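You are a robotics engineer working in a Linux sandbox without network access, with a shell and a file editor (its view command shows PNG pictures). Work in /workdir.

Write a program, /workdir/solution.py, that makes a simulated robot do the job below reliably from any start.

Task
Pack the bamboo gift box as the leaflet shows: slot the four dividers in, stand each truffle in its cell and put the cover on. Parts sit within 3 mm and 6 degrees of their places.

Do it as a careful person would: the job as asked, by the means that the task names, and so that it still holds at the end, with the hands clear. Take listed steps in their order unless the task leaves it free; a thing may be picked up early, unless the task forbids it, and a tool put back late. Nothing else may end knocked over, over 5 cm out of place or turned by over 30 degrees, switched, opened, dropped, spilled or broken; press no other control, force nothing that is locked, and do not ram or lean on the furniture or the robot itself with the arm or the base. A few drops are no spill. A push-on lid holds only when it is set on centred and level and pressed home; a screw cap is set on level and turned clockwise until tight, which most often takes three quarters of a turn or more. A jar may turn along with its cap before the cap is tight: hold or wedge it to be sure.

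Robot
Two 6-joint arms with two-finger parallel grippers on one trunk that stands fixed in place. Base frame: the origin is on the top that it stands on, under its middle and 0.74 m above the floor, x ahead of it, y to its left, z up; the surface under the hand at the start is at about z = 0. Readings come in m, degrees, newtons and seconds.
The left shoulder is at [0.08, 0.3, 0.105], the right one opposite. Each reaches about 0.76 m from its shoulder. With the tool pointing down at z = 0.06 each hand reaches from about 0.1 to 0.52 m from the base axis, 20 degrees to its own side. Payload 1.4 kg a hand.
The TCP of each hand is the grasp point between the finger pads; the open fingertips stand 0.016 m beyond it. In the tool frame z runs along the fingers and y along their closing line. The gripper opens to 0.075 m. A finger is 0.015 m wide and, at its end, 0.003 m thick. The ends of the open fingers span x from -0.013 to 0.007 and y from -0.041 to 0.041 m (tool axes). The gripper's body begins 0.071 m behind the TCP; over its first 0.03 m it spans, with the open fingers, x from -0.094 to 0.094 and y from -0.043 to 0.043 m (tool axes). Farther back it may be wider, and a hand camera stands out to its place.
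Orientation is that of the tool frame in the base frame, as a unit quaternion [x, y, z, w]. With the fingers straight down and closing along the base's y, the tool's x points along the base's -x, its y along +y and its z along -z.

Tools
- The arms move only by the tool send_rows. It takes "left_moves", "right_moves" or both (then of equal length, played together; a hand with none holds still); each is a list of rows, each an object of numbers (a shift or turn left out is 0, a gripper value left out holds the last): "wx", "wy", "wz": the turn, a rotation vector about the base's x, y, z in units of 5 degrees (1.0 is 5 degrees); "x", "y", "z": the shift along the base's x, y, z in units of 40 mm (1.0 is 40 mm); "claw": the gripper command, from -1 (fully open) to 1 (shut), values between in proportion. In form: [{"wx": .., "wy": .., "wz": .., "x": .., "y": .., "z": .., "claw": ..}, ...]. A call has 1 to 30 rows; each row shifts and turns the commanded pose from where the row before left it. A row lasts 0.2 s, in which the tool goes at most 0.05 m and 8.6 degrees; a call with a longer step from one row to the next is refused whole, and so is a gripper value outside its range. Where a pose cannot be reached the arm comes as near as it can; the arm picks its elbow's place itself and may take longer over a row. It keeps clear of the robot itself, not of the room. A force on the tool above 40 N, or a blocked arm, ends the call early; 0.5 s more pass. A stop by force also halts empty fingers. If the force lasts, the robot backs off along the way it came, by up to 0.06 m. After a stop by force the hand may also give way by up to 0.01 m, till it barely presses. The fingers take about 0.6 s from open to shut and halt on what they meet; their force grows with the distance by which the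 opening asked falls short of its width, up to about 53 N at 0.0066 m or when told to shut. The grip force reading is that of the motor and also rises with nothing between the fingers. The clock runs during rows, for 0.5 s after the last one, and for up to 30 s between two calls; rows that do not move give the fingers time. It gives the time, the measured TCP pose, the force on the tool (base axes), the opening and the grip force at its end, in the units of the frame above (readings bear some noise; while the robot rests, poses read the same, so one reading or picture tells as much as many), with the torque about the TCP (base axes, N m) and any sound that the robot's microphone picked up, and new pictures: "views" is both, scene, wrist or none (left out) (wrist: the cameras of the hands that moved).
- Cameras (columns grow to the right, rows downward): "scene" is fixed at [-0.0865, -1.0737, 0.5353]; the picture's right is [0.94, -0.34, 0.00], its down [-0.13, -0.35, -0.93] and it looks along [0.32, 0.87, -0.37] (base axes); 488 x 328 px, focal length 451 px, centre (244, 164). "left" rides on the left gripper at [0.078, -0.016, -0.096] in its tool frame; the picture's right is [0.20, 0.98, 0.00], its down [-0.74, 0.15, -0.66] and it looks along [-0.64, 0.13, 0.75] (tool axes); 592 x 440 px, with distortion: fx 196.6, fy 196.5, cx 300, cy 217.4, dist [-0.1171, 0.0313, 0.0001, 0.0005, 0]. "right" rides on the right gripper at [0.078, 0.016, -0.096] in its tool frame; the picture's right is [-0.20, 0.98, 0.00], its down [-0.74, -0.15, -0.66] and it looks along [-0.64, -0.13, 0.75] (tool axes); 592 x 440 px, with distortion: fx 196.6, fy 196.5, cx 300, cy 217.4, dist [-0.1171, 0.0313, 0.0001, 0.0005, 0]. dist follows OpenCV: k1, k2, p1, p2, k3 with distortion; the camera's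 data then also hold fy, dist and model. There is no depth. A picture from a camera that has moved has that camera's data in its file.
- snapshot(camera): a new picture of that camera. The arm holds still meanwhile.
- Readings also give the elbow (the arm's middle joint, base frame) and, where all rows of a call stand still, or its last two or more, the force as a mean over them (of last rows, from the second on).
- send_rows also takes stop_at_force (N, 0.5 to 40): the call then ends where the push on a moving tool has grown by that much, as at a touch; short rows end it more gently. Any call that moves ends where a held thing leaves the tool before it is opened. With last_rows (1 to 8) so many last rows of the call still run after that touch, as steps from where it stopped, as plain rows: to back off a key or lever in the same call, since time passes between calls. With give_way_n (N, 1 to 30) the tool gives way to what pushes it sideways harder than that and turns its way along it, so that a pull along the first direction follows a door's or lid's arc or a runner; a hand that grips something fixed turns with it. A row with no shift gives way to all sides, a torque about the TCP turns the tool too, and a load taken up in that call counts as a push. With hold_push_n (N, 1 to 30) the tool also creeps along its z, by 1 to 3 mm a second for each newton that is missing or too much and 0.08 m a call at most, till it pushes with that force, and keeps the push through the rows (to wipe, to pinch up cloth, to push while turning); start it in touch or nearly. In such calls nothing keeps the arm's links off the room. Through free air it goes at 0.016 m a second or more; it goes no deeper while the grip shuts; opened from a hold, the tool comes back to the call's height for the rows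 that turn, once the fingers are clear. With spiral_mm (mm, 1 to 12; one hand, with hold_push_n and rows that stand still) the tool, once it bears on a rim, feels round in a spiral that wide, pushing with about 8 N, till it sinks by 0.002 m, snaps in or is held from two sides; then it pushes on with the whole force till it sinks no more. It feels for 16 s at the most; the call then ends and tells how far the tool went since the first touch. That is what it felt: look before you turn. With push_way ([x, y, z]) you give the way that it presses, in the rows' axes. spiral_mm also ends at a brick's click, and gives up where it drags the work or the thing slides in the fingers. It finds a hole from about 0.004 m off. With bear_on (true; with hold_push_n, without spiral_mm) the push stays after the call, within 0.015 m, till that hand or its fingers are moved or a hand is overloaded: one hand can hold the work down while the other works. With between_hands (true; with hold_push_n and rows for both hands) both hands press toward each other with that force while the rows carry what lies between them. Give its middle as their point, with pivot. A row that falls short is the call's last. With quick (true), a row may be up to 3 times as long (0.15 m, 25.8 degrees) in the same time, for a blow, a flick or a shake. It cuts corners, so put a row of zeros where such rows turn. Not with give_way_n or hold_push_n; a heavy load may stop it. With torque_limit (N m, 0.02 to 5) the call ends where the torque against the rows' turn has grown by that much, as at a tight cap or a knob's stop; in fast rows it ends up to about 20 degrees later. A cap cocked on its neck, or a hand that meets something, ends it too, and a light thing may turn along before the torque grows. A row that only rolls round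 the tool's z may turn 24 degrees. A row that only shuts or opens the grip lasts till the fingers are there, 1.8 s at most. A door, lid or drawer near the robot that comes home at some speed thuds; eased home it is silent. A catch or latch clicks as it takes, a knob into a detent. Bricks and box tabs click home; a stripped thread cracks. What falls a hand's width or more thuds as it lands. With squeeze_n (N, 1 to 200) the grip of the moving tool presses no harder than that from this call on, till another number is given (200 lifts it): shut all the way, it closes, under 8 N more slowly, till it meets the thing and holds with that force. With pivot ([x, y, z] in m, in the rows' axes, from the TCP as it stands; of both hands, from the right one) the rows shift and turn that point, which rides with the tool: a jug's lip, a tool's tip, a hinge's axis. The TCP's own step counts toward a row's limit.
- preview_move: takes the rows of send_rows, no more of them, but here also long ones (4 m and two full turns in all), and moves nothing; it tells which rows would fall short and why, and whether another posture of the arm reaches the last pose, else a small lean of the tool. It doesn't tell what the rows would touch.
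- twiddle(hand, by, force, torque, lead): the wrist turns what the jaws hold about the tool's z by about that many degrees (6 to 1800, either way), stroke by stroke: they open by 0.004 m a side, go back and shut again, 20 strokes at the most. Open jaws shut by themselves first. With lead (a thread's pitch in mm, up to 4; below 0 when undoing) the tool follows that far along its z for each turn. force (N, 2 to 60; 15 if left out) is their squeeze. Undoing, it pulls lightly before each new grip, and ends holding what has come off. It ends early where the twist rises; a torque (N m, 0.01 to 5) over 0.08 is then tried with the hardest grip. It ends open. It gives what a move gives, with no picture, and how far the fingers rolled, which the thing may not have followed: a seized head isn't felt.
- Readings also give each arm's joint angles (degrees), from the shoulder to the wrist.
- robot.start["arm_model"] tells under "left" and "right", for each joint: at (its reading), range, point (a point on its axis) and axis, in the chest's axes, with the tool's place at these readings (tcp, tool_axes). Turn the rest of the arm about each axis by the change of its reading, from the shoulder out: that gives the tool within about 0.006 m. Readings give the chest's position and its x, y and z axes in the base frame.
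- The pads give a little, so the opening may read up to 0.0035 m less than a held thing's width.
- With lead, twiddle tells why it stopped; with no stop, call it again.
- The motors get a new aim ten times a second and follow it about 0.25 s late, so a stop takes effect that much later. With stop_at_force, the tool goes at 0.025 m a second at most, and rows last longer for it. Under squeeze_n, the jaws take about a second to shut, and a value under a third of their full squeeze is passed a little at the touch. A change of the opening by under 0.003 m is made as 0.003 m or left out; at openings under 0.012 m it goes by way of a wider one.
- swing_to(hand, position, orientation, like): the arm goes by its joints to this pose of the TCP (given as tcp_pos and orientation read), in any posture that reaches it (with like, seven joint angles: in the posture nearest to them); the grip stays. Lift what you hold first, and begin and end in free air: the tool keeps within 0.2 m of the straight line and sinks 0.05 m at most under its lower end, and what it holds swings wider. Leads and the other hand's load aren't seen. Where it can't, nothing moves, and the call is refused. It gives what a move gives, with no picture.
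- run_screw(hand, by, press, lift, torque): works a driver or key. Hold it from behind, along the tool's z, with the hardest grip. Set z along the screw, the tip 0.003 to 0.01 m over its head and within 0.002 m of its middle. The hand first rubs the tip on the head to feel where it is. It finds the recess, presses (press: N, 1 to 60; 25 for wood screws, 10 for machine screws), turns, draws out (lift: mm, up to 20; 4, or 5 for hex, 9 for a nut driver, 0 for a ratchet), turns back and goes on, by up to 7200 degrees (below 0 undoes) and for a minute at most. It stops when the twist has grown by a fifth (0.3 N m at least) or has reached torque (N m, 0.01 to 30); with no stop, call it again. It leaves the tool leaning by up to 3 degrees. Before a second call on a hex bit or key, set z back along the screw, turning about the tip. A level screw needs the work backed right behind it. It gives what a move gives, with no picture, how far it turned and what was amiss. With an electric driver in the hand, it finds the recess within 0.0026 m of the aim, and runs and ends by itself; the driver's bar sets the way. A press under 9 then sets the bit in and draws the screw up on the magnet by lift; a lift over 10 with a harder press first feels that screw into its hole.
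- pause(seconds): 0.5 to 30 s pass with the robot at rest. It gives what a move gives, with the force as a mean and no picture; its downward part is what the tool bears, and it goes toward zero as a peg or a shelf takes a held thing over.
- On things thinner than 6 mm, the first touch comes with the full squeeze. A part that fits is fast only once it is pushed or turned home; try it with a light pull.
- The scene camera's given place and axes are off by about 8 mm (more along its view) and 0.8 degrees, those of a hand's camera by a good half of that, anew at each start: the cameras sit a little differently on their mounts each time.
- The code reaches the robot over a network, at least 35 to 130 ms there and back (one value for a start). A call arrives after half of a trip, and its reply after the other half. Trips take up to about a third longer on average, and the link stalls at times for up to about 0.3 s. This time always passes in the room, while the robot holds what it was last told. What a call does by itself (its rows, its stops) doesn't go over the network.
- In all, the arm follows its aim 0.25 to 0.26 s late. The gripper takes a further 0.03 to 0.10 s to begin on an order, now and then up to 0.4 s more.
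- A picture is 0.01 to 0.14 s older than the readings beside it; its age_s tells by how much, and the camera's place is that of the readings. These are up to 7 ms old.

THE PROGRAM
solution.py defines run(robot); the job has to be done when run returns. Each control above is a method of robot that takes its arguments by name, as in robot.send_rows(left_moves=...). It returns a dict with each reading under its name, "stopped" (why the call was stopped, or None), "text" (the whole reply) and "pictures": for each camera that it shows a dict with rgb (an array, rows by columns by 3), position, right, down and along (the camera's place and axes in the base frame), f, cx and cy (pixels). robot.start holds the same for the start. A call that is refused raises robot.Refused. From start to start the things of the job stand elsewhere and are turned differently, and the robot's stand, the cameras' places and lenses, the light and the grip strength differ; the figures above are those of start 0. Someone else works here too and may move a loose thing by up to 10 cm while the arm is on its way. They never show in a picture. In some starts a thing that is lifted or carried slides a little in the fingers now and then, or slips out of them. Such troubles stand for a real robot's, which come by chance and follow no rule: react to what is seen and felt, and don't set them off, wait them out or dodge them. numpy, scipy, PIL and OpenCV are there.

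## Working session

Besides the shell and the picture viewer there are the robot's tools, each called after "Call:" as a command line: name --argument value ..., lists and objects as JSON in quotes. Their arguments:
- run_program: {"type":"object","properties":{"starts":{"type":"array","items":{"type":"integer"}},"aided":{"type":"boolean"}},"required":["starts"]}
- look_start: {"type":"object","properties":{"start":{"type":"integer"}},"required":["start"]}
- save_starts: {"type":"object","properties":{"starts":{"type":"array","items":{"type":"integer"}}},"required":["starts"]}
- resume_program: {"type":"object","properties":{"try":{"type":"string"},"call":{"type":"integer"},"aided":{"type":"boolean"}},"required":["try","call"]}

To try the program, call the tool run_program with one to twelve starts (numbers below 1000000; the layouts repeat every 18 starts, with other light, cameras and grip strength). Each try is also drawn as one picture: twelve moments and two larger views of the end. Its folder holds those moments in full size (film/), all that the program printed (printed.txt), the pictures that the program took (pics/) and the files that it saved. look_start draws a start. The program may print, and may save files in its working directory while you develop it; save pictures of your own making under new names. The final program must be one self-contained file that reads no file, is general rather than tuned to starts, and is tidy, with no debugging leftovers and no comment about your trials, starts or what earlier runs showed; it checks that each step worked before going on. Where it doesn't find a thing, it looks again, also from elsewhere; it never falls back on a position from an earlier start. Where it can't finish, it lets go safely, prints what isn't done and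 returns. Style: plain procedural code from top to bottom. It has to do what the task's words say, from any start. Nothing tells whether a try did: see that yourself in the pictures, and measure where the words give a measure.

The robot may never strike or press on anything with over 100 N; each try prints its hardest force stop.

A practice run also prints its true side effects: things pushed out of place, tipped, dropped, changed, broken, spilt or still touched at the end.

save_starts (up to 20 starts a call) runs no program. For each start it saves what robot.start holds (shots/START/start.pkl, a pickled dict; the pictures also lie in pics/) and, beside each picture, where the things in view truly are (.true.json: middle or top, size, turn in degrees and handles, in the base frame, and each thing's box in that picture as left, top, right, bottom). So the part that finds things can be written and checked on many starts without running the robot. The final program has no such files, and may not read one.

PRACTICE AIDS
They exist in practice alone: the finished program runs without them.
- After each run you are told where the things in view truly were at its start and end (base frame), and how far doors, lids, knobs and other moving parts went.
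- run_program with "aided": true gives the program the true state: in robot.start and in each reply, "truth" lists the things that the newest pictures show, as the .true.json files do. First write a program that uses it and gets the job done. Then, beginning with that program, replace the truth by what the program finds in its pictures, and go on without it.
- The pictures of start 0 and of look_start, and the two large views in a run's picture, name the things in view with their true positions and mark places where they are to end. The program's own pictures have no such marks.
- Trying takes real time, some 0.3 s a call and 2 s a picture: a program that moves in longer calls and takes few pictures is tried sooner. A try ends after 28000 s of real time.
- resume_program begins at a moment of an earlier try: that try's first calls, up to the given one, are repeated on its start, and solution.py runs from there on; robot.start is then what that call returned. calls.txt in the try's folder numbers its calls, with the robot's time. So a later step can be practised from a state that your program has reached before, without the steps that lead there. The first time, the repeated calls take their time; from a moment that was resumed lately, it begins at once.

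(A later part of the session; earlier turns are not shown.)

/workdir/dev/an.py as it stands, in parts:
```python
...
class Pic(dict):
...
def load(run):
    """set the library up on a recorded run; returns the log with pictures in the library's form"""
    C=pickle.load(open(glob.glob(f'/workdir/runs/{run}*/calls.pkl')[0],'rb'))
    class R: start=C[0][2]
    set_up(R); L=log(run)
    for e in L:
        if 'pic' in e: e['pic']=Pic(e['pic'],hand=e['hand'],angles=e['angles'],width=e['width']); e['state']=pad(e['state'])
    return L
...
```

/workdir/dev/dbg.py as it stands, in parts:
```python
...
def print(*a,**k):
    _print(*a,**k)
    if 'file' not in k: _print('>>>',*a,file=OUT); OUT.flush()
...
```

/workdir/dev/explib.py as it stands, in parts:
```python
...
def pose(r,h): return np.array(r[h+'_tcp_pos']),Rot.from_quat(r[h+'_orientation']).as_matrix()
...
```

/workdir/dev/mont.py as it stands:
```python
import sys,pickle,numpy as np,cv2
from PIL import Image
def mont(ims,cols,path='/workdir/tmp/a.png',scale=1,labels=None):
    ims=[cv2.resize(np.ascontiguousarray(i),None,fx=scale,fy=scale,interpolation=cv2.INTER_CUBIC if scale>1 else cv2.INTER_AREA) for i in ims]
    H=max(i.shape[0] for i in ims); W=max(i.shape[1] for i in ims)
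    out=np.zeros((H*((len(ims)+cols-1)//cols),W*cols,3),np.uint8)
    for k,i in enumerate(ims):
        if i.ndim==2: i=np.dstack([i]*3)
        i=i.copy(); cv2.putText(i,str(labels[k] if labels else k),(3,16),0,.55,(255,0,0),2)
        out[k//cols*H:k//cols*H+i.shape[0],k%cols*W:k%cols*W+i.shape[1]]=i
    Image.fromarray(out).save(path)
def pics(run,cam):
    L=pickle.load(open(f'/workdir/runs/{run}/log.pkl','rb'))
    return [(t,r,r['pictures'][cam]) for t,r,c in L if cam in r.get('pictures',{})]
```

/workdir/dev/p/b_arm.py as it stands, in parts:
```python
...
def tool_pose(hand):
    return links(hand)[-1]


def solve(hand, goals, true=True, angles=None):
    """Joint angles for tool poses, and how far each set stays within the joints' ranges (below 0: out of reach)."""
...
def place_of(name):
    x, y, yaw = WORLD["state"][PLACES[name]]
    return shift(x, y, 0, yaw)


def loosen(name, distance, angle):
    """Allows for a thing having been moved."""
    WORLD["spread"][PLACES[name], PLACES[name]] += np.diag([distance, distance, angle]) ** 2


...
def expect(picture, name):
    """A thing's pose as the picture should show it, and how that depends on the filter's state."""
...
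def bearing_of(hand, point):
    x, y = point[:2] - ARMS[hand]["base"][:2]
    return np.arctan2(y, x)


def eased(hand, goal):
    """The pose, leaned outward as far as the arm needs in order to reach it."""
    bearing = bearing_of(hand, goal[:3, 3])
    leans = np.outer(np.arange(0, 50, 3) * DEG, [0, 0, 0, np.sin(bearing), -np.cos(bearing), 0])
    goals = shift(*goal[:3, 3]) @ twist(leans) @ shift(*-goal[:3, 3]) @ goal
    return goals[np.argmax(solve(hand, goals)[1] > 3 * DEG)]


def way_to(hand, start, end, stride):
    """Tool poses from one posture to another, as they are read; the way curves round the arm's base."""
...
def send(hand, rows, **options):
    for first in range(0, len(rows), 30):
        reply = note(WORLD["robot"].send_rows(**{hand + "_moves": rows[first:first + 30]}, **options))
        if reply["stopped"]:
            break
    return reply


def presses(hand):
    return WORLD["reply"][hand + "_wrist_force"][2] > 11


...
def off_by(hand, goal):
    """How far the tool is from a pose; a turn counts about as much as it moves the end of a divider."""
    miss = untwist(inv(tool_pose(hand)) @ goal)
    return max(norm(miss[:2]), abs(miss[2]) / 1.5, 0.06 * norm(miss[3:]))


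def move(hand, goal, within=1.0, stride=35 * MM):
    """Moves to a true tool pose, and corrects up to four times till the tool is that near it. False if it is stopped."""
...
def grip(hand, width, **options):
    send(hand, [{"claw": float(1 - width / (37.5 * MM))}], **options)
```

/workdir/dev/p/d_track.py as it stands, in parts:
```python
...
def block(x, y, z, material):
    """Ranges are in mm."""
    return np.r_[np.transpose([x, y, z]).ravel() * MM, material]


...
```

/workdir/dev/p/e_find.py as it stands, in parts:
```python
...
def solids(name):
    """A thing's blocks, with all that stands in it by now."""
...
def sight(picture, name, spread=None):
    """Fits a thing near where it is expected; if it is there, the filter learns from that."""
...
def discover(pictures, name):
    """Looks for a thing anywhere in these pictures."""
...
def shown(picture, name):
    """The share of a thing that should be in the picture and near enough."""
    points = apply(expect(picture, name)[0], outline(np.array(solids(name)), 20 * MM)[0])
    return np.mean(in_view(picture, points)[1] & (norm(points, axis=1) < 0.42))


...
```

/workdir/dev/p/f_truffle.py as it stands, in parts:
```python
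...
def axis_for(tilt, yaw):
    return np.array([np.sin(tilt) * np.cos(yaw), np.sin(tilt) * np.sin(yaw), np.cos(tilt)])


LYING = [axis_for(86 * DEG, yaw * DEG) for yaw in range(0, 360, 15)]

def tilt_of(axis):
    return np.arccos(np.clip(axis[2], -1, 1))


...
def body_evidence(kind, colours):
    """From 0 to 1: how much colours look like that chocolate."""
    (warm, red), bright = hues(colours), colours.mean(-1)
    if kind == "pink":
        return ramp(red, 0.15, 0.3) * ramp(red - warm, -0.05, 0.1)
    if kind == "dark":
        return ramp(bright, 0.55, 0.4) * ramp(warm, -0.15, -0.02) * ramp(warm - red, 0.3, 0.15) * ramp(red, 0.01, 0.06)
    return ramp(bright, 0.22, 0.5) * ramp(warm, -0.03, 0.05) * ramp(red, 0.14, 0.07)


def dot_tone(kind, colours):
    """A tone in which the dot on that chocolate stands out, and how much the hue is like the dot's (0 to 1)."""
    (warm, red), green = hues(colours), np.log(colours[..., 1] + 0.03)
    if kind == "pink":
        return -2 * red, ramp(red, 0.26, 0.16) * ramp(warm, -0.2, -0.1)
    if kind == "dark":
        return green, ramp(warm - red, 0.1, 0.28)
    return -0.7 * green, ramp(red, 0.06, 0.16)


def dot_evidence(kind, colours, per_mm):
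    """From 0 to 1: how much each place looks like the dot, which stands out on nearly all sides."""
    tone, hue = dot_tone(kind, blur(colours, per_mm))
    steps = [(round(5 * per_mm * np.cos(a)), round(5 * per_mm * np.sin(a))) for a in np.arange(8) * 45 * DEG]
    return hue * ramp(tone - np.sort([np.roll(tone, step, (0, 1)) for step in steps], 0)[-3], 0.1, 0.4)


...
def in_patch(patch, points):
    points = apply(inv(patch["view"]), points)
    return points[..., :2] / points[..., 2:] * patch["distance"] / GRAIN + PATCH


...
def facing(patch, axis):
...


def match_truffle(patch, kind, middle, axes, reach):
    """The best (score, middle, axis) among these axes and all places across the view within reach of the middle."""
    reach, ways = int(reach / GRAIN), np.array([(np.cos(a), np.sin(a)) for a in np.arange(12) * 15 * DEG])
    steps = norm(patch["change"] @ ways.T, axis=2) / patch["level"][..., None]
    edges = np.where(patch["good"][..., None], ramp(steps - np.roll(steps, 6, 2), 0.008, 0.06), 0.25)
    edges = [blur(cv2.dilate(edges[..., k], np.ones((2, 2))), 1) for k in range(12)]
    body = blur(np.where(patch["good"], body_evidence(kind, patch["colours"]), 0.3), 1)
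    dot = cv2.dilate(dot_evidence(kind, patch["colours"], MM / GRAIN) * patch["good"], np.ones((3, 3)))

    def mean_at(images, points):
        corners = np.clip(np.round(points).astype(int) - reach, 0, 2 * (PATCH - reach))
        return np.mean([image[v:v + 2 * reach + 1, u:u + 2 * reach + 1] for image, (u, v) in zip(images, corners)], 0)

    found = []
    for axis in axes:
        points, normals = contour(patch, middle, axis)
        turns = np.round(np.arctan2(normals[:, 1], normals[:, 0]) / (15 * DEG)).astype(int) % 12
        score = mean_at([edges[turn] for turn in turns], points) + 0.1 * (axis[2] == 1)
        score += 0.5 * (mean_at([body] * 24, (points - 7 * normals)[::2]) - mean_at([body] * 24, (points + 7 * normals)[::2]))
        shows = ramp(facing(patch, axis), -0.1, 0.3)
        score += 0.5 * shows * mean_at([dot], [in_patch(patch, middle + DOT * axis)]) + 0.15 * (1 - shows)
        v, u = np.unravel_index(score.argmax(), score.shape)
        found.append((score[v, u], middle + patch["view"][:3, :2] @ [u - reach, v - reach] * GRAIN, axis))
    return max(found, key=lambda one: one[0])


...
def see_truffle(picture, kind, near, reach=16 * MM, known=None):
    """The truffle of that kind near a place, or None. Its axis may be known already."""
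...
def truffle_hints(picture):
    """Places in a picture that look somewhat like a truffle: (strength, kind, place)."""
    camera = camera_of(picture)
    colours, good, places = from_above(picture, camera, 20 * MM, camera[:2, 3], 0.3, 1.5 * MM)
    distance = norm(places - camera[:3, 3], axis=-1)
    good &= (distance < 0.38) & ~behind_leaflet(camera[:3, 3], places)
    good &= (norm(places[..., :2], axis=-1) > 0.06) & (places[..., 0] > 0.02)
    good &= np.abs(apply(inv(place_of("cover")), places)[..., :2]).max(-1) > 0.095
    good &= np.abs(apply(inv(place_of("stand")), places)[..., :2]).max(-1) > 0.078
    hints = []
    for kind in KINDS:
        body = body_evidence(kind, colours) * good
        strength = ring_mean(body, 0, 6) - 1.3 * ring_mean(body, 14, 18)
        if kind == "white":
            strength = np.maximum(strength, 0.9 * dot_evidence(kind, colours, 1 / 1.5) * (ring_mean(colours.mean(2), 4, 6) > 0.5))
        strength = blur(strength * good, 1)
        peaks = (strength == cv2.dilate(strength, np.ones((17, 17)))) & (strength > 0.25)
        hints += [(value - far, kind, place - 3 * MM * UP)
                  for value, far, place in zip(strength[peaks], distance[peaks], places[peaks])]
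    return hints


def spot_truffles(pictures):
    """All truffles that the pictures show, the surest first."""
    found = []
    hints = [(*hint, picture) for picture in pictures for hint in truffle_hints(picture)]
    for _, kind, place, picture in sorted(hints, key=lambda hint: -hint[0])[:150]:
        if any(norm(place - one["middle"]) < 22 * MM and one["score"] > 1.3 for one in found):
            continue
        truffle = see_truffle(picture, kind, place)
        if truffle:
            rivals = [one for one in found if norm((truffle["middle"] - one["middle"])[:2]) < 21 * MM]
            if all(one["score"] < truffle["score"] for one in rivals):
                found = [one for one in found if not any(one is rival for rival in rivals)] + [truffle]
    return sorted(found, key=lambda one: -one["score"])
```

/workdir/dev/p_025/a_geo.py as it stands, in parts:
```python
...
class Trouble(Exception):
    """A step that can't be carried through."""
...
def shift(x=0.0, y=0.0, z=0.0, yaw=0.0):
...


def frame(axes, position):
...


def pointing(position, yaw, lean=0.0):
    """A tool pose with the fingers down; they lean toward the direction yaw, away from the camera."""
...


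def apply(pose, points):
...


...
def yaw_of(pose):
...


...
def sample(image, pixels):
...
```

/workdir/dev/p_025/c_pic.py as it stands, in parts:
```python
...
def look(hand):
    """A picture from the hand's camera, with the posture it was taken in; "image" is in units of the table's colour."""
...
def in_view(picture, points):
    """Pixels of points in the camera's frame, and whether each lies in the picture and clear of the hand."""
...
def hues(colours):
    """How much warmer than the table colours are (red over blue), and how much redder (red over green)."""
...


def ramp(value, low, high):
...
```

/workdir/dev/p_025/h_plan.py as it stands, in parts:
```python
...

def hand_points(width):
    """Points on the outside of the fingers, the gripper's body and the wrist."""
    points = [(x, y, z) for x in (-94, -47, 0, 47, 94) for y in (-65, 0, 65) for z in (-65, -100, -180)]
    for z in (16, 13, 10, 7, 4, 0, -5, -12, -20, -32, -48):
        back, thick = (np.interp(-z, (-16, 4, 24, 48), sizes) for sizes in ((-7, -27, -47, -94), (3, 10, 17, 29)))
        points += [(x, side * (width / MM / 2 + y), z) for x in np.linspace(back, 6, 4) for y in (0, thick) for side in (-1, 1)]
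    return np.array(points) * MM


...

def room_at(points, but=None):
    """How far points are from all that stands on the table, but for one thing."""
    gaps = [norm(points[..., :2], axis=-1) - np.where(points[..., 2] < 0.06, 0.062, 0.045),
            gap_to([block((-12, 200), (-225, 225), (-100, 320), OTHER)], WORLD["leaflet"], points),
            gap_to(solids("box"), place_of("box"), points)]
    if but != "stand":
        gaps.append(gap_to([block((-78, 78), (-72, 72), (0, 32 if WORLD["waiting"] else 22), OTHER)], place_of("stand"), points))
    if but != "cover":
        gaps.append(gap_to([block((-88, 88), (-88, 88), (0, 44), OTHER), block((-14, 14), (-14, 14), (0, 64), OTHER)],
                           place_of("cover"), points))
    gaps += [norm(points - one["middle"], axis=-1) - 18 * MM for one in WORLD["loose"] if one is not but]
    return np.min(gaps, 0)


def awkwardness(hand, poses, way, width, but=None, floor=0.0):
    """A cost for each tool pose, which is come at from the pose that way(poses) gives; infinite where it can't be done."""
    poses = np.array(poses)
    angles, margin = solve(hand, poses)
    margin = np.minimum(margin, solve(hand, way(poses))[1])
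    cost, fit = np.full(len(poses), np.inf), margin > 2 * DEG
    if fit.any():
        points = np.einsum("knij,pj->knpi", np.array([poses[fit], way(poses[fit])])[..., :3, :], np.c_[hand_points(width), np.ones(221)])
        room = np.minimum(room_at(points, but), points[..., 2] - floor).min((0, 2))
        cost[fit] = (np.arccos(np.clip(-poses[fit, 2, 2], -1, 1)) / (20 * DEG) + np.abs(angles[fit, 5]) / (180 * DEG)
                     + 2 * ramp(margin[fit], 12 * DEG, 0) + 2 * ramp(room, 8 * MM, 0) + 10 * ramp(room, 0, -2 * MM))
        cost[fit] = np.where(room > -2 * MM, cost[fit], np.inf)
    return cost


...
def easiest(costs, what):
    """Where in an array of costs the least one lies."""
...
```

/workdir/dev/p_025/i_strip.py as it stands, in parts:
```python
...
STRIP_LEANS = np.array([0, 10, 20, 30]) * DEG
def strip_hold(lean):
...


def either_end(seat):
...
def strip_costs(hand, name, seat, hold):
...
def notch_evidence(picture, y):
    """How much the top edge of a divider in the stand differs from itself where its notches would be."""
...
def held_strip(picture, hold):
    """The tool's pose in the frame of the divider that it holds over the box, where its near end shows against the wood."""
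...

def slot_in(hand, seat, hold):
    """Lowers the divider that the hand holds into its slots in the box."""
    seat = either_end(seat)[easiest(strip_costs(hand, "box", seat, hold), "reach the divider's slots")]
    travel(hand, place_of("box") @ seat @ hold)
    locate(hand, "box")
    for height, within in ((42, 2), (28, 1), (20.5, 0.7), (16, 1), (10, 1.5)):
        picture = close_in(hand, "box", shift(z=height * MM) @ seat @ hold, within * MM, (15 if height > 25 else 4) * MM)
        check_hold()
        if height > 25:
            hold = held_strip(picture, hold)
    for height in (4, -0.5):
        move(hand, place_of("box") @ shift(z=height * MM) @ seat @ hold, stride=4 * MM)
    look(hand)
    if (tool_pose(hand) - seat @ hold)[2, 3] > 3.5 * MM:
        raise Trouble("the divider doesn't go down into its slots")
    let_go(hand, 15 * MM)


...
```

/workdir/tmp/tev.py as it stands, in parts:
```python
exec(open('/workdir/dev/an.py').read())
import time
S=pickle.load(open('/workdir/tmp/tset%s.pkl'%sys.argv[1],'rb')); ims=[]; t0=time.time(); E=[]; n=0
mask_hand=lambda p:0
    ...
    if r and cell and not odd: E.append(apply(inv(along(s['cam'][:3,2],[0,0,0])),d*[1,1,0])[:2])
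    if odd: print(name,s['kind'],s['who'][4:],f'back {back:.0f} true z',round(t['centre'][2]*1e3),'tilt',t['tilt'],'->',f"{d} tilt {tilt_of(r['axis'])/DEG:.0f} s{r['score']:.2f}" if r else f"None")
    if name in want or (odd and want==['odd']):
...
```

```bash
cd /workdir/dev; python - <<'E'
def sub(f,a,b,n=1):
    s=open('p/'+f+'.py').read(); assert s.count(a)>=1,(f,a); open('p/'+f+'.py','w').write(s.replace(a,b,n))
sub('f_truffle','ramp(red, 0.26, 0.16) * ramp(warm, -0.2, -0.1)','ramp(red, 0.19, 0.11) * ramp(warm, -0.22, -0.12)')
sub('f_truffle','ramp(bright, 0.22, 0.5) * ramp(warm, -0.03, 0.05) * ramp(red, 0.14, 0.07)','ramp(bright, 0.2, 0.42) * ramp(warm + 0.25 * ramp(bright, 1, 1.15), -0.06, 0.03) * ramp(red, 0.14, 0.07)')
sub('f_truffle','LYING = [axis_for(86 * DEG, yaw * DEG) for yaw in range(0, 360, 15)]','LYING = [axis_for(tilt * DEG, yaw * DEG) for tilt, step in ((86, 15), (110, 20), (134, 30)) for yaw in range(0, 360, step)]')
sub('f_truffle','points) + 0.1 * (axis[2] == 1)','points) + 0.1 * (axis[2] == 1) - 0.03 * (axis[2] < 0)')
E
cat > /workdir/tmp/sev.py <<'E'
exec(open('/workdir/dev/an.py').read())
import time
mask_hand=lambda p:0; WORLD.update(found={'slate'},filled=set(),failed=[])
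for s in pickle.load(open('/workdir/tmp/tset%s.pkl'%sys.argv[1],'rb')):
    if 'survey' not in s: continue
    for c,p in s['survey']: p['cam']=c
    camera_of=lambda p:p['cam']; place_of=lambda n:s['places'][n]; WORLD['leaflet']=s['leaflet']; t0=time.time(); T=[]
    for tr in s['truth']:
        for t in tr:
            if 'truffle' in t['name'] and not any(norm(np.subtract(t['centre'],u['centre']))<.003 for u in T): T.append(t)
    al=spot_truffles([p for c,p in s['survey']]); o=''
    print(s['run'],len(T),'true; time %.0f'%(time.time()-t0))
    for f in al:
        t=min(T,key=lambda t:norm(t['centre']-f['middle'])); d=(f['middle']-t['centre'])*1e3
        ok=norm(d)<25 and f['kind'] in t['name']
        o+=f" |{f['kind'][0]} {f['score']:.2f} "+((f"dz{d[2]:.0f} " if abs(d[2])>.7 else '')+(f"t{tilt_of(f['axis'])/DEG:.0f}/{t['tilt']}" if t['tilt'] or f['axis'][2]<1 else '') if ok else f"FALSE{(f['middle']*1e3).round()} t{tilt_of(f['axis'])/DEG:.0f}")
    print(o)
E
cd /workdir; sed -i 's/^    if odd: print/    view=tilt_of((eye-near)\/norm(eye-near))\/DEG\n    if view>47 or (back<20 and not cell): odd=False\n    if odd: print/' tmp/tev.py
(python tmp/tev.py 0 odd > tmp/o1 2>&1; python tmp/sev.py 0 >> tmp/o1 2>&1 ) & (python tmp/tev.py 8 odd > tmp/o2 2>&1; python tmp/sev.py 8 >> tmp/o2 2>&1); wait; cat tmp/o1 tmp/o2
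```

```text
50:274 pink again back 49 true z 14 tilt 84 -> [ 1.9 -3.3 -1. ] tilt 143 s1.60
50:326 dark again back 49 true z 11 tilt 111 -> None
50:327 dark again back 46 true z 11 tilt 111 -> [ 2.9 -4.1  2. ] tilt 134 s1.42
50:328 dark again back 55 true z 11 tilt 111 -> [ 2.  -4.4  1.9] tilt 108 s1.48
50:329 dark again back 55 true z 11 tilt 111 -> [ 3.2 -3.6  1.9] tilt 109 s1.35
50:330 dark again back 55 true z 11 tilt 111 -> [ 1.8 -4.6  2. ] tilt 106 s1.57
50:331 dark again back 42 true z 11 tilt 111 -> [ 1.5 -4.8  2. ] tilt 108 s1.49
57:97 pink in_cell back 2 true z 22 tilt 0 -> [-4.5 -0.2 -0. ] tilt 0 s1.54
57:98 pink in_cell back 30 true z 22 tilt 0 -> [-2.1 -1.5 -0. ] tilt 0 s2.04
57:172 dark in_cell back -3 true z 22 tilt 0 -> [ 1.6 -1.1 -0. ] tilt 0 s1.69
57:173 dark in_cell back 25 true z 22 tilt 0 -> [ 1.1 -1.6 -0. ] tilt 0 s1.98
57:246 dark again back 47 true z 14 tilt 134 -> None
160 views; cell errors mean [ 0.2 -0. ] sd [0.3 0.4] 30 time 0.12212553769350051
025_start0 9 true; time 15
 |p 2.05  |d 2.03  |d 2.01  |d 1.72  |w 1.61  |w 1.55  |w 1.49  |d 1.42 dz-4 t80/22 |w 1.09 FALSE[502.  59.  13.] t79 |w 1.00 FALSE[325. -67.  13.] t82 |w 0.97 FALSE[385. -72.  13.] t84 |w 0.97 FALSE[549.  45.  13.] t137 |w 0.93 FALSE[423.  92.  13.] t97 |w 0.93 FALSE[348. -69.  13.] t82 |w 0.92 FALSE[299. -64.  13.] t99 |w 0.90 FALSE[628. 213.  13.] t82 |w 0.90 FALSE[406. -81.  19.] t112 |w 0.89 FALSE[402. 131.  14.] t0 |w 0.88 FALSE[538. 152.  13.] t79 |w 0.88 FALSE[ 230. -263.   19.] t109 |w 0.86 FALSE[562. 245.  13.] t130 |w 0.85 FALSE[311. 125.  13.] t84 |w 0.84 FALSE[ 411. -186.   19.] t110 |w 0.82 FALSE[ 418. -156.   19.] t84 |w 0.81 FALSE[ 509. -345.   13.] t80 |w 0.81 FALSE[563. -70.  13.] t78 |w 0.80 FALSE[166. 327.  13.] t100 |w 0.80 FALSE[ 45. -82.  13.] t87
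025_start7 9 true; time 15
 |p 2.10  |d 2.03  |d 2.03  |w 1.99  |d 1.96  |w 1.83  |w 1.64  |w 1.60  |d 1.58  |w 0.99 FALSE[450.  92.  13.] t88 |d 0.96 FALSE[171.  77.  21.] t88 |w 0.94 FALSE[456. 164.  13.] t78 |w 0.94 FALSE[253. 244.  13.] t103 |w 0.92 FALSE[266.  51.  13.] t110 |w 0.90 FALSE[459. 186.  13.] t81 |w 0.88 FALSE[167. 241.  13.] t82 |w 0.87 FALSE[ 412. -115.   13.] t94 |w 0.87 FALSE[ 408. -158.   13.] t113 |w 0.87 FALSE[269. 442.  13.] t107 |w 0.87 FALSE[416.  77.  13.] t92 |w 0.84 FALSE[417.  21.  13.] t89 |w 0.84 FALSE[468. 266.  13.] t74 |w 0.84 FALSE[297. 420.  13.] t84 |w 0.81 FALSE[236.  42.  13.] t76 |w 0.80 FALSE[167. 322.  13.] t116
58:98 dark in_cell back 2 true z 22 tilt 0 -> [-0.3 -1.6 -0. ] tilt 0 s1.62
58:99 dark in_cell back 30 true z 22 tilt 0 -> [ 0.  -1.9  0. ] tilt 0 s1.85
58:119 dark in_cell back 0 true z 22 tilt 0 -> [ 2.9 -2.2 -0. ] tilt 0 s1.83
58:120 dark in_cell back 27 true z 22 tilt 0 -> [ 2.  -3.1 -0. ] tilt 0 s1.91
58:332 pink again back 43 true z 13 tilt 84 -> None
58:374 pink again back 35 true z 13 tilt 84 -> [-10.7   4.5   0.9] tilt 0 s1.47
58:386 pink in_cell back 23 true z 21 tilt 95 -> [ 0.3 -2.4  0.1] tilt 92 s1.34
58:388 pink again back 41 true z 21 tilt 95 -> [-12.6   4.    1. ] tilt 0 s1.57
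58:399 pink in_cell back 25 true z 21 tilt 95 -> [ 0.9 -2.  -0. ] tilt 122 s1.37
32:119 white in_cell back 3 true z 22 tilt 0 -> [-2.2  0.4 -0. ] tilt 0 s1.58
32:150 dark in_cell back 4 true z 22 tilt 0 -> [-1.1 -1.2 -0. ] tilt 0 s1.42
33:134 dark in_cell back 7 true z 22 tilt 0 -> [-1.  -1.2 -0. ] tilt 0 s1.71
33:185 pink in_cell back 2 true z 22 tilt 0 -> [ 2.3 20.1 -0. ] tilt 0 s1.83
33:226 dark in_cell back 2 true z 22 tilt 0 -> [-2.6 -1.5 -0. ] tilt 0 s1.73
34:115 white in_cell back -2 true z 22 tilt 0 -> [-13.2   1.2  -1. ] tilt 83 s0.98
238 views; cell errors mean [ 0.1 -0.3] sd [0.5 0.5] 40 time 0.12000413902667391
025_start8 9 true; time 16
 |d 2.01  |d 2.00  |d 1.97 t15/18 |p 1.95  |w 1.62  |w 1.57  |w 1.51  |d 1.47 dz-1 t82/0 |w 1.33  |w 1.03 FALSE[551. 137.  13.] t75 |w 1.01 FALSE[559. 190.  13.] t78 |w 0.95 FALSE[247. 307.  13.] t85 |w 0.93 FALSE[499. 149.  13.] t92 |w 0.92 FALSE[570.  10.  13.] t78 |d 0.91 FALSE[571.  81.  13.] t82 |w 0.91 FALSE[546. 104.  13.] t87 |w 0.90 FALSE[562.  42.  13.] t97 |w 0.88 FALSE[423. 239.  13.] t84 |w 0.86 FALSE[212. -57.  13.] t80 |w 0.82 FALSE[ 557. -136.   13.] t50 |w 0.81 FALSE[465. 281.  13.] t88
013_start2 9 true; time 17
 |d 1.99  |w 1.97  |p 1.91  |d 1.89  |d 1.88  |d 1.74 t24/19 |w 1.57  |w 1.50  |w 1.48  |w 1.01 FALSE[594.  75.  13.] t109 |w 0.99 FALSE[589.  34.  13.] t115 |w 0.97 FALSE[239. 120.  13.] t82 |w 0.97 FALSE[272. 130.  13.] t112 |d 0.93 FALSE[224. -68.  21.] t86 |w 0.92 FALSE[535. 169.  13.] t56 |w 0.87 FALSE[576.  10.  13.] t75 |w 0.86 FALSE[700. 215.  13.] t92 |w 0.85 FALSE[296. 137.  14.] t0 |w 0.84 FALSE[572. 128.  13.] t102 |w 0.82 FALSE[ 266. -100.   13.] t77 |w 0.80 FALSE[577. -97.  13.] t86 |w 0.80 FALSE[398.  -4.  13.] t80
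013_start3 9 true; time 16
 |p 2.10  |d 2.05  |d 2.00  |d 1.99  |w 1.65  |w 1.62  |w 1.58  |d 1.52 t87/84 |w 1.35  |w 1.09 FALSE[325. 105.  13.] t84 |w 1.03 FALSE[576. 178.  13.] t81 |w 0.99 FALSE[347. 273.  13.] t110 |w 0.99 FALSE[ 375. -135.   13.] t110 |w 0.93 FALSE[ 534. -104.   13.] t110 |w 0.92 FALSE[483. -84.  13.] t91 |w 0.90 FALSE[ 372. -373.   19.] t74 |w 0.89 FALSE[270. 283.  13.] t114 |w 0.89 FALSE[547. -35.  13.] t76 |w 0.87 FALSE[ 559. -327.   13.] t69 |w 0.86 FALSE[ 306. -377.   13.] t130 |w 0.86 FALSE[ 504. -218.   13.] t95 |w 0.82 FALSE[ 438. -190.   19.] t113 |w 0.80 FALSE[ 443. -214.   19.] t85
013_start4 9 true; time 16
 |w 2.09  |p 2.06  |w 2.06  |w 2.01  |d 2.00  |d 1.93  |d 1.92  |d 1.84  |w 1.59  |w 1.07 FALSE[551. 160.  13.] t87 |w 1.06 FALSE[271. 394.  13.] t73 |w 1.05 dz-1 t105/0 |w 1.02 FALSE[309. 394.  13.] t116 |w 0.99 FALSE[351.   1.  13.] t88 |d 0.98 FALSE[371.  15.  21.] t105 |w 0.98 FALSE[533. 215.  13.] t81 |w 0.94 FALSE[465. 517.  13.] t69 |w 0.91 FALSE[536. 131.  13.] t80 |w 0.89 FALSE[531.  90.  13.] t109 |w 0.87 FALSE[480.   3.  13.] t81 |w 0.86 FALSE[525. -48.  13.] t70 |w 0.86 FALSE[429. -60.  13.] t112 |w 0.85 FALSE[421. 129.  13.] t86 |w 0.84 FALSE[341. 174.  13.] t86 |w 0.84 FALSE[440. 431.  13.] t86
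```

```bash
cd /workdir/dev; python - <<'E'
def sub(f,a,b,n=1):
    s=open('p/'+f+'.py').read(); assert s.count(a)>=1,(f,a); open('p/'+f+'.py','w').write(s.replace(a,b,n))
sub('f_truffle','''        shows = ramp(facing(patch, axis), -0.1, 0.3)
        score += 0.5 * shows * mean_at([dot], [in_patch(patch, middle + DOT * axis)]) + 0.15 * (1 - shows)
''','''        shows, must_show = ramp(facing(patch, axis), -0.1, 0.3), ramp(facing(patch, axis), 0.6, 0.75)
        dotted = mean_at([dot], [in_patch(patch, middle + DOT * axis)])
        score += 0.5 * shows * dotted + 0.15 * (1 - shows) - 0.25 * must_show * ramp(dotted, 0.5, 0.1)
''')
E
cd /workdir; cat > tmp/t1.py <<'E'
exec(open('/workdir/dev/an.py').read())
mask_hand=lambda p:0; WORLD.update(found={'slate'},filled=set(),failed=[]); ims=[]
for s in pickle.load(open('/workdir/tmp/tset8.pkl','rb')):
    if 'survey' not in s or s['run'][-1] not in '48': continue
    for c,p in s['survey']: p['cam']=c
    camera_of=lambda p:p['cam']; place_of=lambda n:s['places'][n]; WORLD['leaflet']=s['leaflet']; T=[]
    for tr in s['truth']:
        for t in tr:
            if 'truffle' in t['name'] and not any(norm(np.subtract(t['centre'],u['centre']))<.003 for u in T): T.append(t)
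    H=[truffle_hints(p) for c,p in s['survey']]; allh=sorted([h[0] for hs in H for h in hs])[::-1]; print(len(allh),allh[min(150,len(allh)-1)])
    for t in T:
        kind=t['name'].split()[0]; near=np.array(t['centre'])+[-.009,0,0]; o=''
        for k,(c,p) in enumerate(s['survey']):
            if in_view(p,apply(inv(c),near[None]))[1][0] and norm(near-c[:3,3])<.38:
                r=see_truffle(p,kind,near); h=[h[0] for h in H[k] if h[1]==kind and norm(h[2]-near)<.02]
                o+=f" {k}:"+(f"{r['score']:.2f}t{tilt_of(r['axis'])/DEG:.0f}" if r else '-')+(f"h{max(h):.2f}" if h else '')
        print(kind,t['centre'][:2],o)
E
python tmp/t1.py
```

```text
207 0.039820475368328195
dark [0.23, -0.032]  2:1.97t15h0.58 9:2.03t0h0.46 10:1.65t0h0.56
dark [0.453, 0.286]  0:2.05t0h0.65 1:2.02t0h0.65 5:1.08t0h0.59
dark [0.493, 0.136]  0:1.13t93h0.61 1:2.01t0h0.62 2:1.85t0h0.49
dark [0.375, -0.234]  2:1.48t81h0.59 7:2.10t0h0.39 8:1.95t0h0.50 10:1.54t0h0.55 13:0.98t147h0.46
white [0.153, 0.128]  3:1.58t0h0.29 4:1.41t0h0.13 9:1.46t0h0.24
white [0.18, 0.051]  4:1.46t0h-0.01 9:1.64t0h0.30 10:0.81t96 11:1.37t0
white [0.497, -0.072]  1:1.26t0 7:1.33t0h0.13 8:1.24t0 9:1.25t0
white [0.186, -0.131]  2:1.50t0 10:1.43t0h0.09 11:1.49t0h0.19 12:1.52t0h0.34
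pink [0.318, -0.141]  2:1.76t0h0.62 8:2.04t0h0.57 10:1.78t0h0.58 11:1.95t0h0.68 12:2.04t0h0.59
249 0.08081061013037621
dark [0.461, 0.044]  1:1.90t0h0.56 2:2.00t0h0.60 8:1.85t0h0.61 9:1.68t0h0.56
dark [0.404, -0.067]  1:1.56t0h0.54 7:2.00t0h0.63 8:2.05t0h0.60 9:2.03t0h0.61 11:1.57t0h0.56
dark [0.447, 0.149]  1:1.96t0h0.44 2:1.99t0h0.56
dark [0.159, 0.016]  2:1.83t0h0.50 3:1.91t0h0.63 4:1.93t0h0.61 9:2.09t0h0.45 10:2.02t0h0.60 11:2.02t0h0.57
white [0.213, -0.176]  2:1.90t0h0.63 10:2.09t0h0.73 11:2.10t0h0.70 12:2.05t0h0.69
white [0.309, -0.29]  10:1.26t85h0.62 11:2.07t0h0.70 12:2.01t0h0.72 13:2.04t0h0.68
white [0.343, -0.045]  1:1.42t0 2:1.30t0h0.22 8:1.59t0h0.33 9:1.54t0h0.30 10:1.41t0h0.06 11:1.46t0h-0.01 12:1.56t0h-0.08
pink [0.47, -0.021]  1:1.79t0h0.65 2:1.56t83h0.57 7:1.89t0h0.55 8:2.05t0h0.71 9:1.68t0h0.51
white [0.217, -0.237]  2:1.22t0h0.52 10:2.07t0h0.72 11:2.10t0h0.70 12:2.10t0h0.72
```

```bash
cd /workdir/dev; python - <<'E'
def sub(f,a,b,n=1):
    s=open('p/'+f+'.py').read(); assert s.count(a)>=1,(f,a); open('p/'+f+'.py','w').write(s.replace(a,b,n))
sub('f_truffle','np.maximum(strength, 0.9 * dot_evidence(kind, colours, 1 / 1.5)','np.maximum(0.6 * strength, 1.2 * dot_evidence(kind, colours, 1 / 1.5)')
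sub('f_truffle','one["score"] > 1.3 for','one["score"] > 1.6 for')
sub('f_truffle','        if truffle:\n','        if truffle and truffle["score"] > 1:\n')
E
cd /workdir; (python tmp/tev.py 0 odd > tmp/o1 2>&1; python tmp/sev.py 0 >> tmp/o1 2>&1 ) & (python tmp/tev.py 8 odd > tmp/o2 2>&1; python tmp/sev.py 8 >> tmp/o2 2>&1); wait; cat tmp/o1 tmp/o2 | grep -v "in_cell.*tilt 0 ->.*tilt 0"
```

```text
50:274 pink again back 49 true z 14 tilt 84 -> [ 1.9 -3.3 -1. ] tilt 143 s1.60
50:326 dark again back 49 true z 11 tilt 111 -> None
50:327 dark again back 46 true z 11 tilt 111 -> [ 2.9 -4.1  2. ] tilt 134 s1.42
50:328 dark again back 55 true z 11 tilt 111 -> [ 2.  -4.4  1.9] tilt 108 s1.48
50:329 dark again back 55 true z 11 tilt 111 -> [ 3.2 -3.6  1.9] tilt 109 s1.35
50:330 dark again back 55 true z 11 tilt 111 -> [ 1.8 -4.6  2. ] tilt 106 s1.57
50:331 dark again back 42 true z 11 tilt 111 -> [ 1.5 -4.8  2. ] tilt 108 s1.49
57:246 dark again back 47 true z 14 tilt 134 -> None
160 views; cell errors mean [ 0.2 -0. ] sd [0.3 0.4] 30 time 0.13318687826395034
025_start0 9 true; time 16
 |p 2.05  |d 2.03  |d 2.01  |d 1.89 dz-3 t0/22 |d 1.72  |w 1.61  |w 1.55  |w 1.50  |w 1.45  |w 1.09 FALSE[502.  59.  13.] t79 |w 1.00 FALSE[325. -67.  13.] t82
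025_start7 9 true; time 14
 |p 2.10  |d 2.08  |d 2.03  |d 2.03  |w 1.99  |d 1.96  |w 1.83  |w 1.64  |w 1.60 
58:332 pink again back 43 true z 13 tilt 84 -> None
58:386 pink in_cell back 23 true z 21 tilt 95 -> [ 0.5 -2.3  0. ] tilt 96 s1.36
58:399 pink in_cell back 25 true z 21 tilt 95 -> [ 0.9 -2.  -0. ] tilt 122 s1.37
34:115 white in_cell back -2 true z 22 tilt 0 -> [-13.2   1.2  -1. ] tilt 83 s0.98
238 views; cell errors mean [ 0.1 -0.3] sd [0.5 0.5] 40 time 0.12953009825794637
025_start8 9 true; time 15
 |d 2.01  |d 2.00  |d 1.97 t15/18 |d 1.96  |p 1.95  |w 1.62  |w 1.57  |w 1.51  |w 1.33  |w 1.03 FALSE[551. 137.  13.] t75 |w 1.01 FALSE[559. 190.  13.] t78
013_start2 9 true; time 15
 |d 1.99  |w 1.97  |p 1.91  |d 1.89  |d 1.88  |d 1.74 t24/19 |w 1.57  |w 1.56  |w 1.48  |w 1.01 FALSE[594.  75.  13.] t109
013_start3 9 true; time 15
 |p 2.10  |d 2.05  |d 2.00  |d 1.99  |w 1.65  |w 1.62  |w 1.58  |w 1.56  |d 1.54 t84/84 |w 1.09 FALSE[325. 105.  13.] t84 |w 1.03 FALSE[576. 178.  13.] t81
013_start4 9 true; time 16
 |w 2.10  |w 2.09  |p 2.06  |w 2.00  |d 2.00  |d 1.93  |d 1.92  |d 1.84  |w 1.59  |w 1.07 FALSE[551. 160.  13.] t87 |w 1.05 dz-1 t105/0 |w 1.02 FALSE[309. 394.  13.] t116
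```

```bash
cd /workdir/dev; cat > p/g_go.py <<'E'
# ---------------------------------------------------------------- getting about

HIGH, INNER = 0.09, 0.28
LOOKOUTS = {"left": [(0.4, 15), (0.4, -20), (0.4, -58), (0.2, -85), (0.2, -42), (0.2, 5)],
            "right": [(0.4, -25), (0.4, 5), (0.4, 35), (0.4, 65), (0.19, 75), (0.19, 35), (0.19, -5), (0.19, -50)]}


def hand_points(poses, width):
    """Points on the outside of the fingers, the gripper's body and the wrist, for a tool pose or a list of them."""
    points = [(x, y, z) for x in (-94, 0, 94) for y in (-65, 0, 65) for z in (-100, -180)]
    points += [(x, y, -65) for x in (-94, -70, -47, 0, 47, 70, 94) for y in range(-60, 61, 20)]
    for z in (16, 13, 10, 7, 4, 0, -5, -12, -20, -32, -48):
        back, thick = (np.interp(-z, (-16, 4, 24, 48), sizes) for sizes in ((-7, -27, -47, -94), (3, 10, 17, 29)))
        points += [(x, side * (width / MM / 2 + y), z) for x in np.linspace(back, 6, 4 + (z < -10) * 2)
                   for y in (0, thick) for side in (-1, 1)]
    return np.array(points) * MM @ poses[..., :3, :3].swapaxes(-1, -2) + poses[..., None, :3, 3]


def gap_to(blocks, place, points):
    points, blocks = apply(inv(place), points)[..., None, :], np.array(blocks)
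    return np.maximum(blocks[:, :3] - points, points - blocks[:, 3:6]).max(-1).min(-1)


def leaflet_gap(points):
    return gap_to([block((-12, 200), (-225, 225), (-100, 320), OTHER)], WORLD["leaflet"], points)


def around(hand, radius, bearing, height):
    """The tool pointing down at that distance and bearing from the arm's base."""
    x, y = ARMS[hand]["base"][:2] + radius * np.array([np.cos(bearing), np.sin(bearing)])
    return pointing((x, y, height), bearing)


def radius_of(hand, point):
    return norm(point[..., :2] - ARMS[hand]["base"][:2], axis=-1)


def nearer_hand(point):
    return min(HANDS, key=lambda hand: radius_of(hand, point))


def raised(pose, height):
    return shift(z=max(0, height - pose[2, 3])) @ pose


def drawn_in(hand, pose):
    outward = (pose[:3, 3] - ARMS[hand]["base"])[:2]
    return shift(*outward * min(0, INNER / norm(outward) - 1)) @ pose


def rise(hand, height=HIGH):
    tool = tool_pose(hand)
    if tool[2, 3] < height - 0.01:
        move(hand, eased(hand, raised(tool, height)), stride=20 * MM)


def swing(hand, goal, height):
    """Goes over everything to a place above the goal; by way of the inside where the leaflet is near the way."""
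    rise(hand, height)
    stops = [eased(hand, raised(goal, height))]
    poses = way_to(hand, ARMS[hand]["angles"], solve(hand, stops[0])[0][0], 15 * MM)
    gaps = leaflet_gap(hand_points(poses, ARMS[hand]["width"])).min(1)
    if gaps.min() < min(35 * MM, gaps[0], gaps[-1]) - 8 * MM:
        stops[:0] = [eased(hand, drawn_in(hand, pose)) for pose in (tool_pose(hand), stops[0])]
    for stop in stops:
        if not move(hand, stop):
            raise Trouble("the %s arm was stopped on its way" % hand)


def park(hand):
    if not ARMS[hand].get("parked"):
        swing(hand, around(hand, 0.25, np.sign(ARMS[hand]["base"][1]) * 50 * DEG, 0.12), HIGH)
        ARMS[hand]["parked"] = True


def travel(hand, goal, height=HIGH):
    """Goes to a place above the goal, with the other arm out of the way."""
    park(HANDS[hand == "left"])
    ARMS[hand]["parked"] = False
    swing(hand, goal, height)


def look_out(hand, radius, bearing, height):
    """Goes to look down from that place, or from as far out toward it as the leaflet leaves room."""
    while radius > 0.2 and leaflet_gap(hand_points(around(hand, radius, bearing, height), 75 * MM)).min() < 10 * MM:
        radius -= 0.01
    travel(hand, around(hand, radius, bearing, height))


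def survey(hand):
    """Pictures of all the table within the arm's reach, each time from somewhat other places."""
    arm, pictures = ARMS[hand], []
    arm["surveys"] = arm.get("surveys", -1) + 1
    aside = np.sign(arm["base"][1]) * (0, 16, 8)[arm["surveys"] % 3]
    for radius, bearing in LOOKOUTS[hand]:
        look_out(hand, radius, (bearing + aside) * DEG, 0.13)
        pictures.append(look(hand))
    return pictures


def locate(hand, name):
    """Takes a picture and brings the thing's place up to date."""
    loosen(name, 0.7 * MM, 0.3 * DEG)
    picture = look(hand)
    if not (sight(picture, name) or discover([picture], name)):
        raise Trouble("the %s is not to be seen" % name)
    return picture


def visit(hand, name):
    """Looks at a thing from above; if it isn't there, looks for it all over the table."""
    for _ in range(3):
        place = place_of(name)[:3, 3]
        look_out(hand, np.clip(radius_of(hand, place), 0.2, 0.42), bearing_of(hand, place), 0.125)
        try:
            picture = locate(hand, name)
        except Trouble:
            discover(survey(hand), name)
            continue
        if norm(place_of(name)[:3, 3] - place) < 0.03:
            return picture
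    raise Trouble("the %s is not to be found" % name)


def close_in(hand, name, relative, within, stride=15 * MM):
    """Moves to a pose given in a thing's frame, looking and correcting till the tool is there."""
    for _ in range(5):
        before = place_of(name)
        if not move(hand, before @ relative, within, stride):
            raise Trouble("the %s hand met something" % hand)
        picture = locate(hand, name)
        if norm((place_of(name) - before)[:3, 3]) > 15 * MM or abs(yaw_of(inv(before) @ place_of(name))) > 12 * DEG:
            raise Trouble("the %s has moved" % name)
        if off_by(hand, place_of(name) @ relative) < within or presses(hand):
            break
    if off_by(hand, place_of(name) @ relative) > within + 3 * MM:
        raise Trouble("the %s hand doesn't get to its place at the %s" % (hand, name))
    return picture


# ---------------------------------------------------------------- holding

def take(hand, what, sizes, squeeze, width=0):
    """Shuts the fingers, no farther than that width, on a thing whose size lies between the two given."""
    WORLD["taken"] = dict(hand=hand, what=what, sizes=sizes, pose=tool_pose(hand), opening=ARMS[hand]["width"])
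    grip(hand, width, squeeze_n=squeeze)


def holding():
    """Whether the fingers bear on the thing that they took; a low reading of their force is taken again."""
    taken = WORLD["taken"]
    for _ in range(3 if taken else 0):
        arm = ARMS[taken["hand"]]
        if taken["sizes"][0] < arm["width"] < taken["sizes"][1] and arm["force"] > 0.6:
            return True
        send(taken["hand"], [{"x": 0.0}])
    return False


def check_hold():
    if not holding():
        raise Trouble("the %s isn't between the fingers" % WORLD["taken"]["what"])


def let_go(hand, width):
    grip(hand, width)
    WORLD["taken"] = None


def insist(step, hand, height=HIGH):
    """Tries a step at the box up to three times, as long as the hand holds its thing."""
    for tries_left in (2, 1, 0):
        try:
            return step()
        except Trouble as trouble:
            if not (tries_left and holding()):
                raise
            print("Trying again, as", trouble)
            rise(hand, height)
            visit(hand, "box")


def give_back():
    """Sets a thing that is still in the fingers down where it was taken, and lifts the hands clear."""
    taken = WORLD["taken"]
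    if holding():
        if off_by(taken["hand"], taken["pose"]) > 10 * MM:
            travel(taken["hand"], taken["pose"], max(HIGH, taken["pose"][2, 3] + 0.06))
            move(taken["hand"], eased(taken["hand"], shift(z=25 * MM) @ taken["pose"]), MM)
            move(taken["hand"], shift(z=8 * MM) @ taken["pose"], MM, 6 * MM)
        move(taken["hand"], shift(z=MM) @ taken["pose"], stride=4 * MM)
    if taken:
        let_go(taken["hand"], taken["opening"])
    for hand in HANDS:
        rise(hand)
E
python - <<'E'
def sub(f,a,b,n=1):
    s=open('p/'+f+'.py').read(); assert s.count(a)>=1,(f,a); open('p/'+f+'.py','w').write(s.replace(a,b,n))
s=open('p/h_plan.py').read(); i=s.index('def hand_points'); j=s.index('def room_at'); s=s[:i]+s[j:]
s=s.replace('''            gap_to([block((-12, 200), (-225, 225), (-100, 320), OTHER)], WORLD["leaflet"], points),
            gap_to(solids("box"), place_of("box"), points)]''','''            leaflet_gap(points), gap_to(solids("box"), place_of("box"), points), gap_to(SLATE, place_of("slate"), points)]''')
s=s.replace('''        points = np.einsum("knij,pj->knpi", np.array([poses[fit], way(poses[fit])])[..., :3, :], np.c_[hand_points(width), np.ones(221)])
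''','''        points = hand_points(np.array([poses[fit], way(poses[fit])]), width)
''')
s=s.replace('''                     + 2 * ramp(margin[fit], 12 * DEG, 0) + 2 * ramp(room, 8 * MM, 0) + 10 * ramp(room, 0, -2 * MM))''','''                     + 2 * ramp(margin[fit], 12 * DEG, 0) + ramp(radius_of(hand, poses[fit, :3, 3]), 0.4, 0.5)
                     + 2 * ramp(room, 8 * MM, 0) + 10 * ramp(room, 0, -2 * MM))''')
open('p/h_plan.py','w').write(s)

s=open('p/i_strip.py').read(); i=s.index('def slot_in')
s=s[:i]+'''def strip_rise(picture, seat):
    """How far a divider's top edge stands above its seat: near one end, in the middle and near the other end."""
    heights = np.arange(-12, 24) * MM
    points = [[[((x + step) * MM, 0, z) for step in range(-10, 11, 4)] for z in heights] for x in (-48, 0, 48)]
    pixels, good = in_view(picture, apply(expect(picture, "box")[0] @ seat, points))
    pale = (ramp(hues(sample(picture["image"], pixels))[1], 0.25, 0.16) * good).sum(2) / np.maximum(good.sum(2), 1)
    eye = inv(expect(picture, "box")[0] @ seat)[:3, 3]
    return heights[np.cumsum(pale - 0.5, 1).argmax(1)] - 1.5 * MM * eye[2] / abs(eye[1])


def view_strip(hand, seat):
    """Looks at a divider in the box from the side."""
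    views = np.array([seat @ pointing((0, 0, 60 * MM), yaw * DEG) for yaw in (70, 90, 110, -70, -90, -110)])
    views = np.array([eased(hand, view) for view in place_of("box") @ views])
    travel(hand, views[easiest(awkwardness(hand, views, np.copy, 15 * MM), "look at the divider")], 0.08)
    return locate(hand, "box")


def lift_strip(hand, name, rest, seat):
    """Takes a divider from the stand or the box, and gives the tool's pose in its frame."""
    lean, end = easiest([strip_costs(hand, name, rest, hold) + strip_costs(hand, "box", seat, hold).min()
                         for hold in map(strip_hold, STRIP_LEANS)], "carry a divider to its slots")
    hold = strip_hold(STRIP_LEANS[lean])
    grasp = either_end(rest)[end] @ hold
    travel(hand, place_of(name) @ grasp)
    grip(hand, 19 * MM)
    close_in(hand, name, shift(z=22 * MM) @ grasp, 1.5 * MM)
    close_in(hand, name, grasp, MM, 6 * MM)
    take(hand, "divider", (1.2 * MM, 4.5 * MM), 200)
    check_hold()
    move(hand, shift(z=15 * MM) @ tool_pose(hand), stride=6 * MM)
    loosen(name, 2 * MM, DEG)
    rise(hand)
    check_hold()
    return hold


def slot_in(hand, seat, hold):
    """Lowers the divider that the hand holds into its slots in the box."""
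    seat = either_end(seat)[easiest(strip_costs(hand, "box", seat, hold), "reach the divider's slots")]
    travel(hand, place_of("box") @ seat @ hold)
    locate(hand, "box")
    for height, within in ((42, 2), (28, 1), (20.5, 0.7), (16, 1), (10, 1.5)):
        picture = close_in(hand, "box", shift(z=height * MM) @ seat @ hold, within * MM, (15 if height > 25 else 4) * MM)
        check_hold()
        if height > 25:
            hold = held_strip(picture, hold)
    for height in (4, -0.5):
        if not presses(hand):
            move(hand, place_of("box") @ shift(z=height * MM) @ seat @ hold, stride=4 * MM)
    if (tool_pose(hand) - seat @ hold)[2, 3] > 4 * MM:
        raise Trouble("the divider doesn't go down into its slots")
    let_go(hand, 15 * MM)
    move(hand, shift(z=25 * MM) @ tool_pose(hand), stride=6 * MM)
    loosen("box", 2 * MM, DEG)


def put_divider():
    """The first two dividers go in with their notches up, the other two across them."""
    k, hand = WORLD["slotted"], nearer_hand(place_of("stand")[:3, 3])
    seat = shift(yaw=k // 2 * np.pi / 2) @ shift(0, (k % 2 - 0.5) * PITCH, RIM)
    if len(WORLD["waiting"]) + k == len(STAND_SLOTS):
        picture = visit(hand, "stand")
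        y = max(WORLD["waiting"], key=lambda y: notch_evidence(picture, y))
        hold = lift_strip(hand, "stand", shift(0, y, STAND_TOP), seat)
        WORLD["waiting"].remove(y)
        try:
            insist(lambda: slot_in(hand, seat, hold), hand)
        except Trouble:
            WORLD["waiting"] += [y] * holding()
            raise
    rises = strip_rise(view_strip(hand, seat), seat)
    if rises.min() < -6 * MM:
        raise Trouble("a divider is neither in the stand nor in its slots")
    if rises.max() < 3.5 * MM:
        WORLD["slotted"] += 1
    else:
        hold = lift_strip(hand, "box", shift(z=rises[1]) @ seat, seat)
        insist(lambda: slot_in(hand, seat, hold), hand)
'''
open('p/i_strip.py','w').write(s)
E
cat > /workdir/tmp/t1.py <<'E'
exec(open('/workdir/dev/an.py').read())
for run in sys.argv[1:]:
    L=load(run); R=[]
    for k,e in enumerate(L):
        if not e['tag'].startswith('locate') or not e['world']['slotted'] or e['world']['filled'] or (e['world']['taken'] and e['world']['taken']['what']!='divider'): continue
        p=e['pic']; ARMS[e['hand']]['eye']=e['eye']; WORLD['state']=e['state'].copy(); WORLD.update(e['world']); sp=np.eye(SIZE); sp[:105,:105]=WORLD['spread']; WORLD['spread']=sp
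        if shown(p,'box')<.4: continue
        did=False
        for j in range(e['world']['slotted']):
            seat=shift(yaw=j//2*np.pi/2)@shift(0,(j%2-.5)*PITCH,RIM); eye=inv(expect(p,'box')[0]@seat)[:3,3]
            if abs(eye[1])<.045 or abs(eye[0])>.06 or abs(eye[1])>.11 or eye[2]<.13: continue
            if not did: sight(p,'box'); did=True
            d=[t for t in e['truth'] if 'divider' in t['name'] and norm(t['centre']-(place_of('box')@seat)[:3,3])<.025]
            R.append(f"{k}.{j} {strip_rise(p,seat)*1e3} z{[round(t['centre'][2]*1e3) for t in d]}")
    print(run,len(R)); print(' | '.join(R[:16]).replace('  ',' '))
E
cd /workdir; python tmp/t1.py 025_start1 025_start0 025_start7 025_start8
```

```text
025_start1 9
162.0 [20. 20. 1.] z[26] | 172.0 [19.9 19.9 1.9] z[26] | 184.0 [20. 20. 3.] z[26] | 206.0 [19.9 19.9 1.9] z[26] | 218.0 [19.9 19.9 1.9] z[26] | 230.0 [19.9 19.9 2.9] z[26] | 260.0 [19.8 19.8 2.8] z[26] | 277.0 [19.9 19.9 2.9] z[26] | 295.0 [19.9 19.9 1.9] z[26]
025_start0 7
49.1 [19.2 19.2 3.2] z[17] | 50.1 [18.8 19.8 2.8] z[17] | 51.1 [17.8 19.8 1.8] z[17] | 66.1 [19.2 13.2 5.2] z[17] | 67.1 [19.7 1.7 3.7] z[17] | 68.1 [19.8 1.8 2.8] z[17] | 113.0 [10.1 12.1 1.1] z[17]
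025_start7 16
47.0 [20.7 20.7 15.7] z[17] | 47.1 [18.7 18.7 18.7] z[17] | 48.0 [20.9 20.9 8.9] z[17] | 48.1 [19.1 19.1 2.1] z[17] | 49.0 [15.1 21.1 -4.9] z[17] | 49.1 [19.5 19.5 1.5] z[17] | 60.0 [20.6 20.6 1.6] z[17] | 60.1 [18.5 18.5 2.5] z[17] | 61.0 [20.9 14.9 0.9] z[17] | 61.1 [19. 2. 3.] z[17] | 62.0 [21.1 0.1 1.1] z[17] | 62.1 [19.5 0.5 1.5] z[17] | 98.2 [16.3 0.3 1.3] z[17] | 98.3 [1.1 1.1 1.1] z[17] | 108.2 [ 0.1 -13.9  1.1] z[17] | 108.3 [3.4 1.4 1.4] z[17]
025_start8 11
56.0 [20.7 20.7 13.7] z[17] | 56.1 [18.7 18.7 18.7] z[17] | 57.0 [21. 21. 10.] z[17] | 57.1 [19.2 19.2 19.2] z[17] | 58.0 [19. 21. 10.] z[17] | 58.1 [19.3 19.3 19.3] z[17] | 73.0 [20.7 13.7 1.7] z[17] | 73.1 [18.8 18.8 3.8] z[17] | 74.0 [21. 9. 1.] z[17] | 74.1 [19.2 19.2 2.2] z[17] | 99.1 [1.8 3.8 3.8] z[]
```

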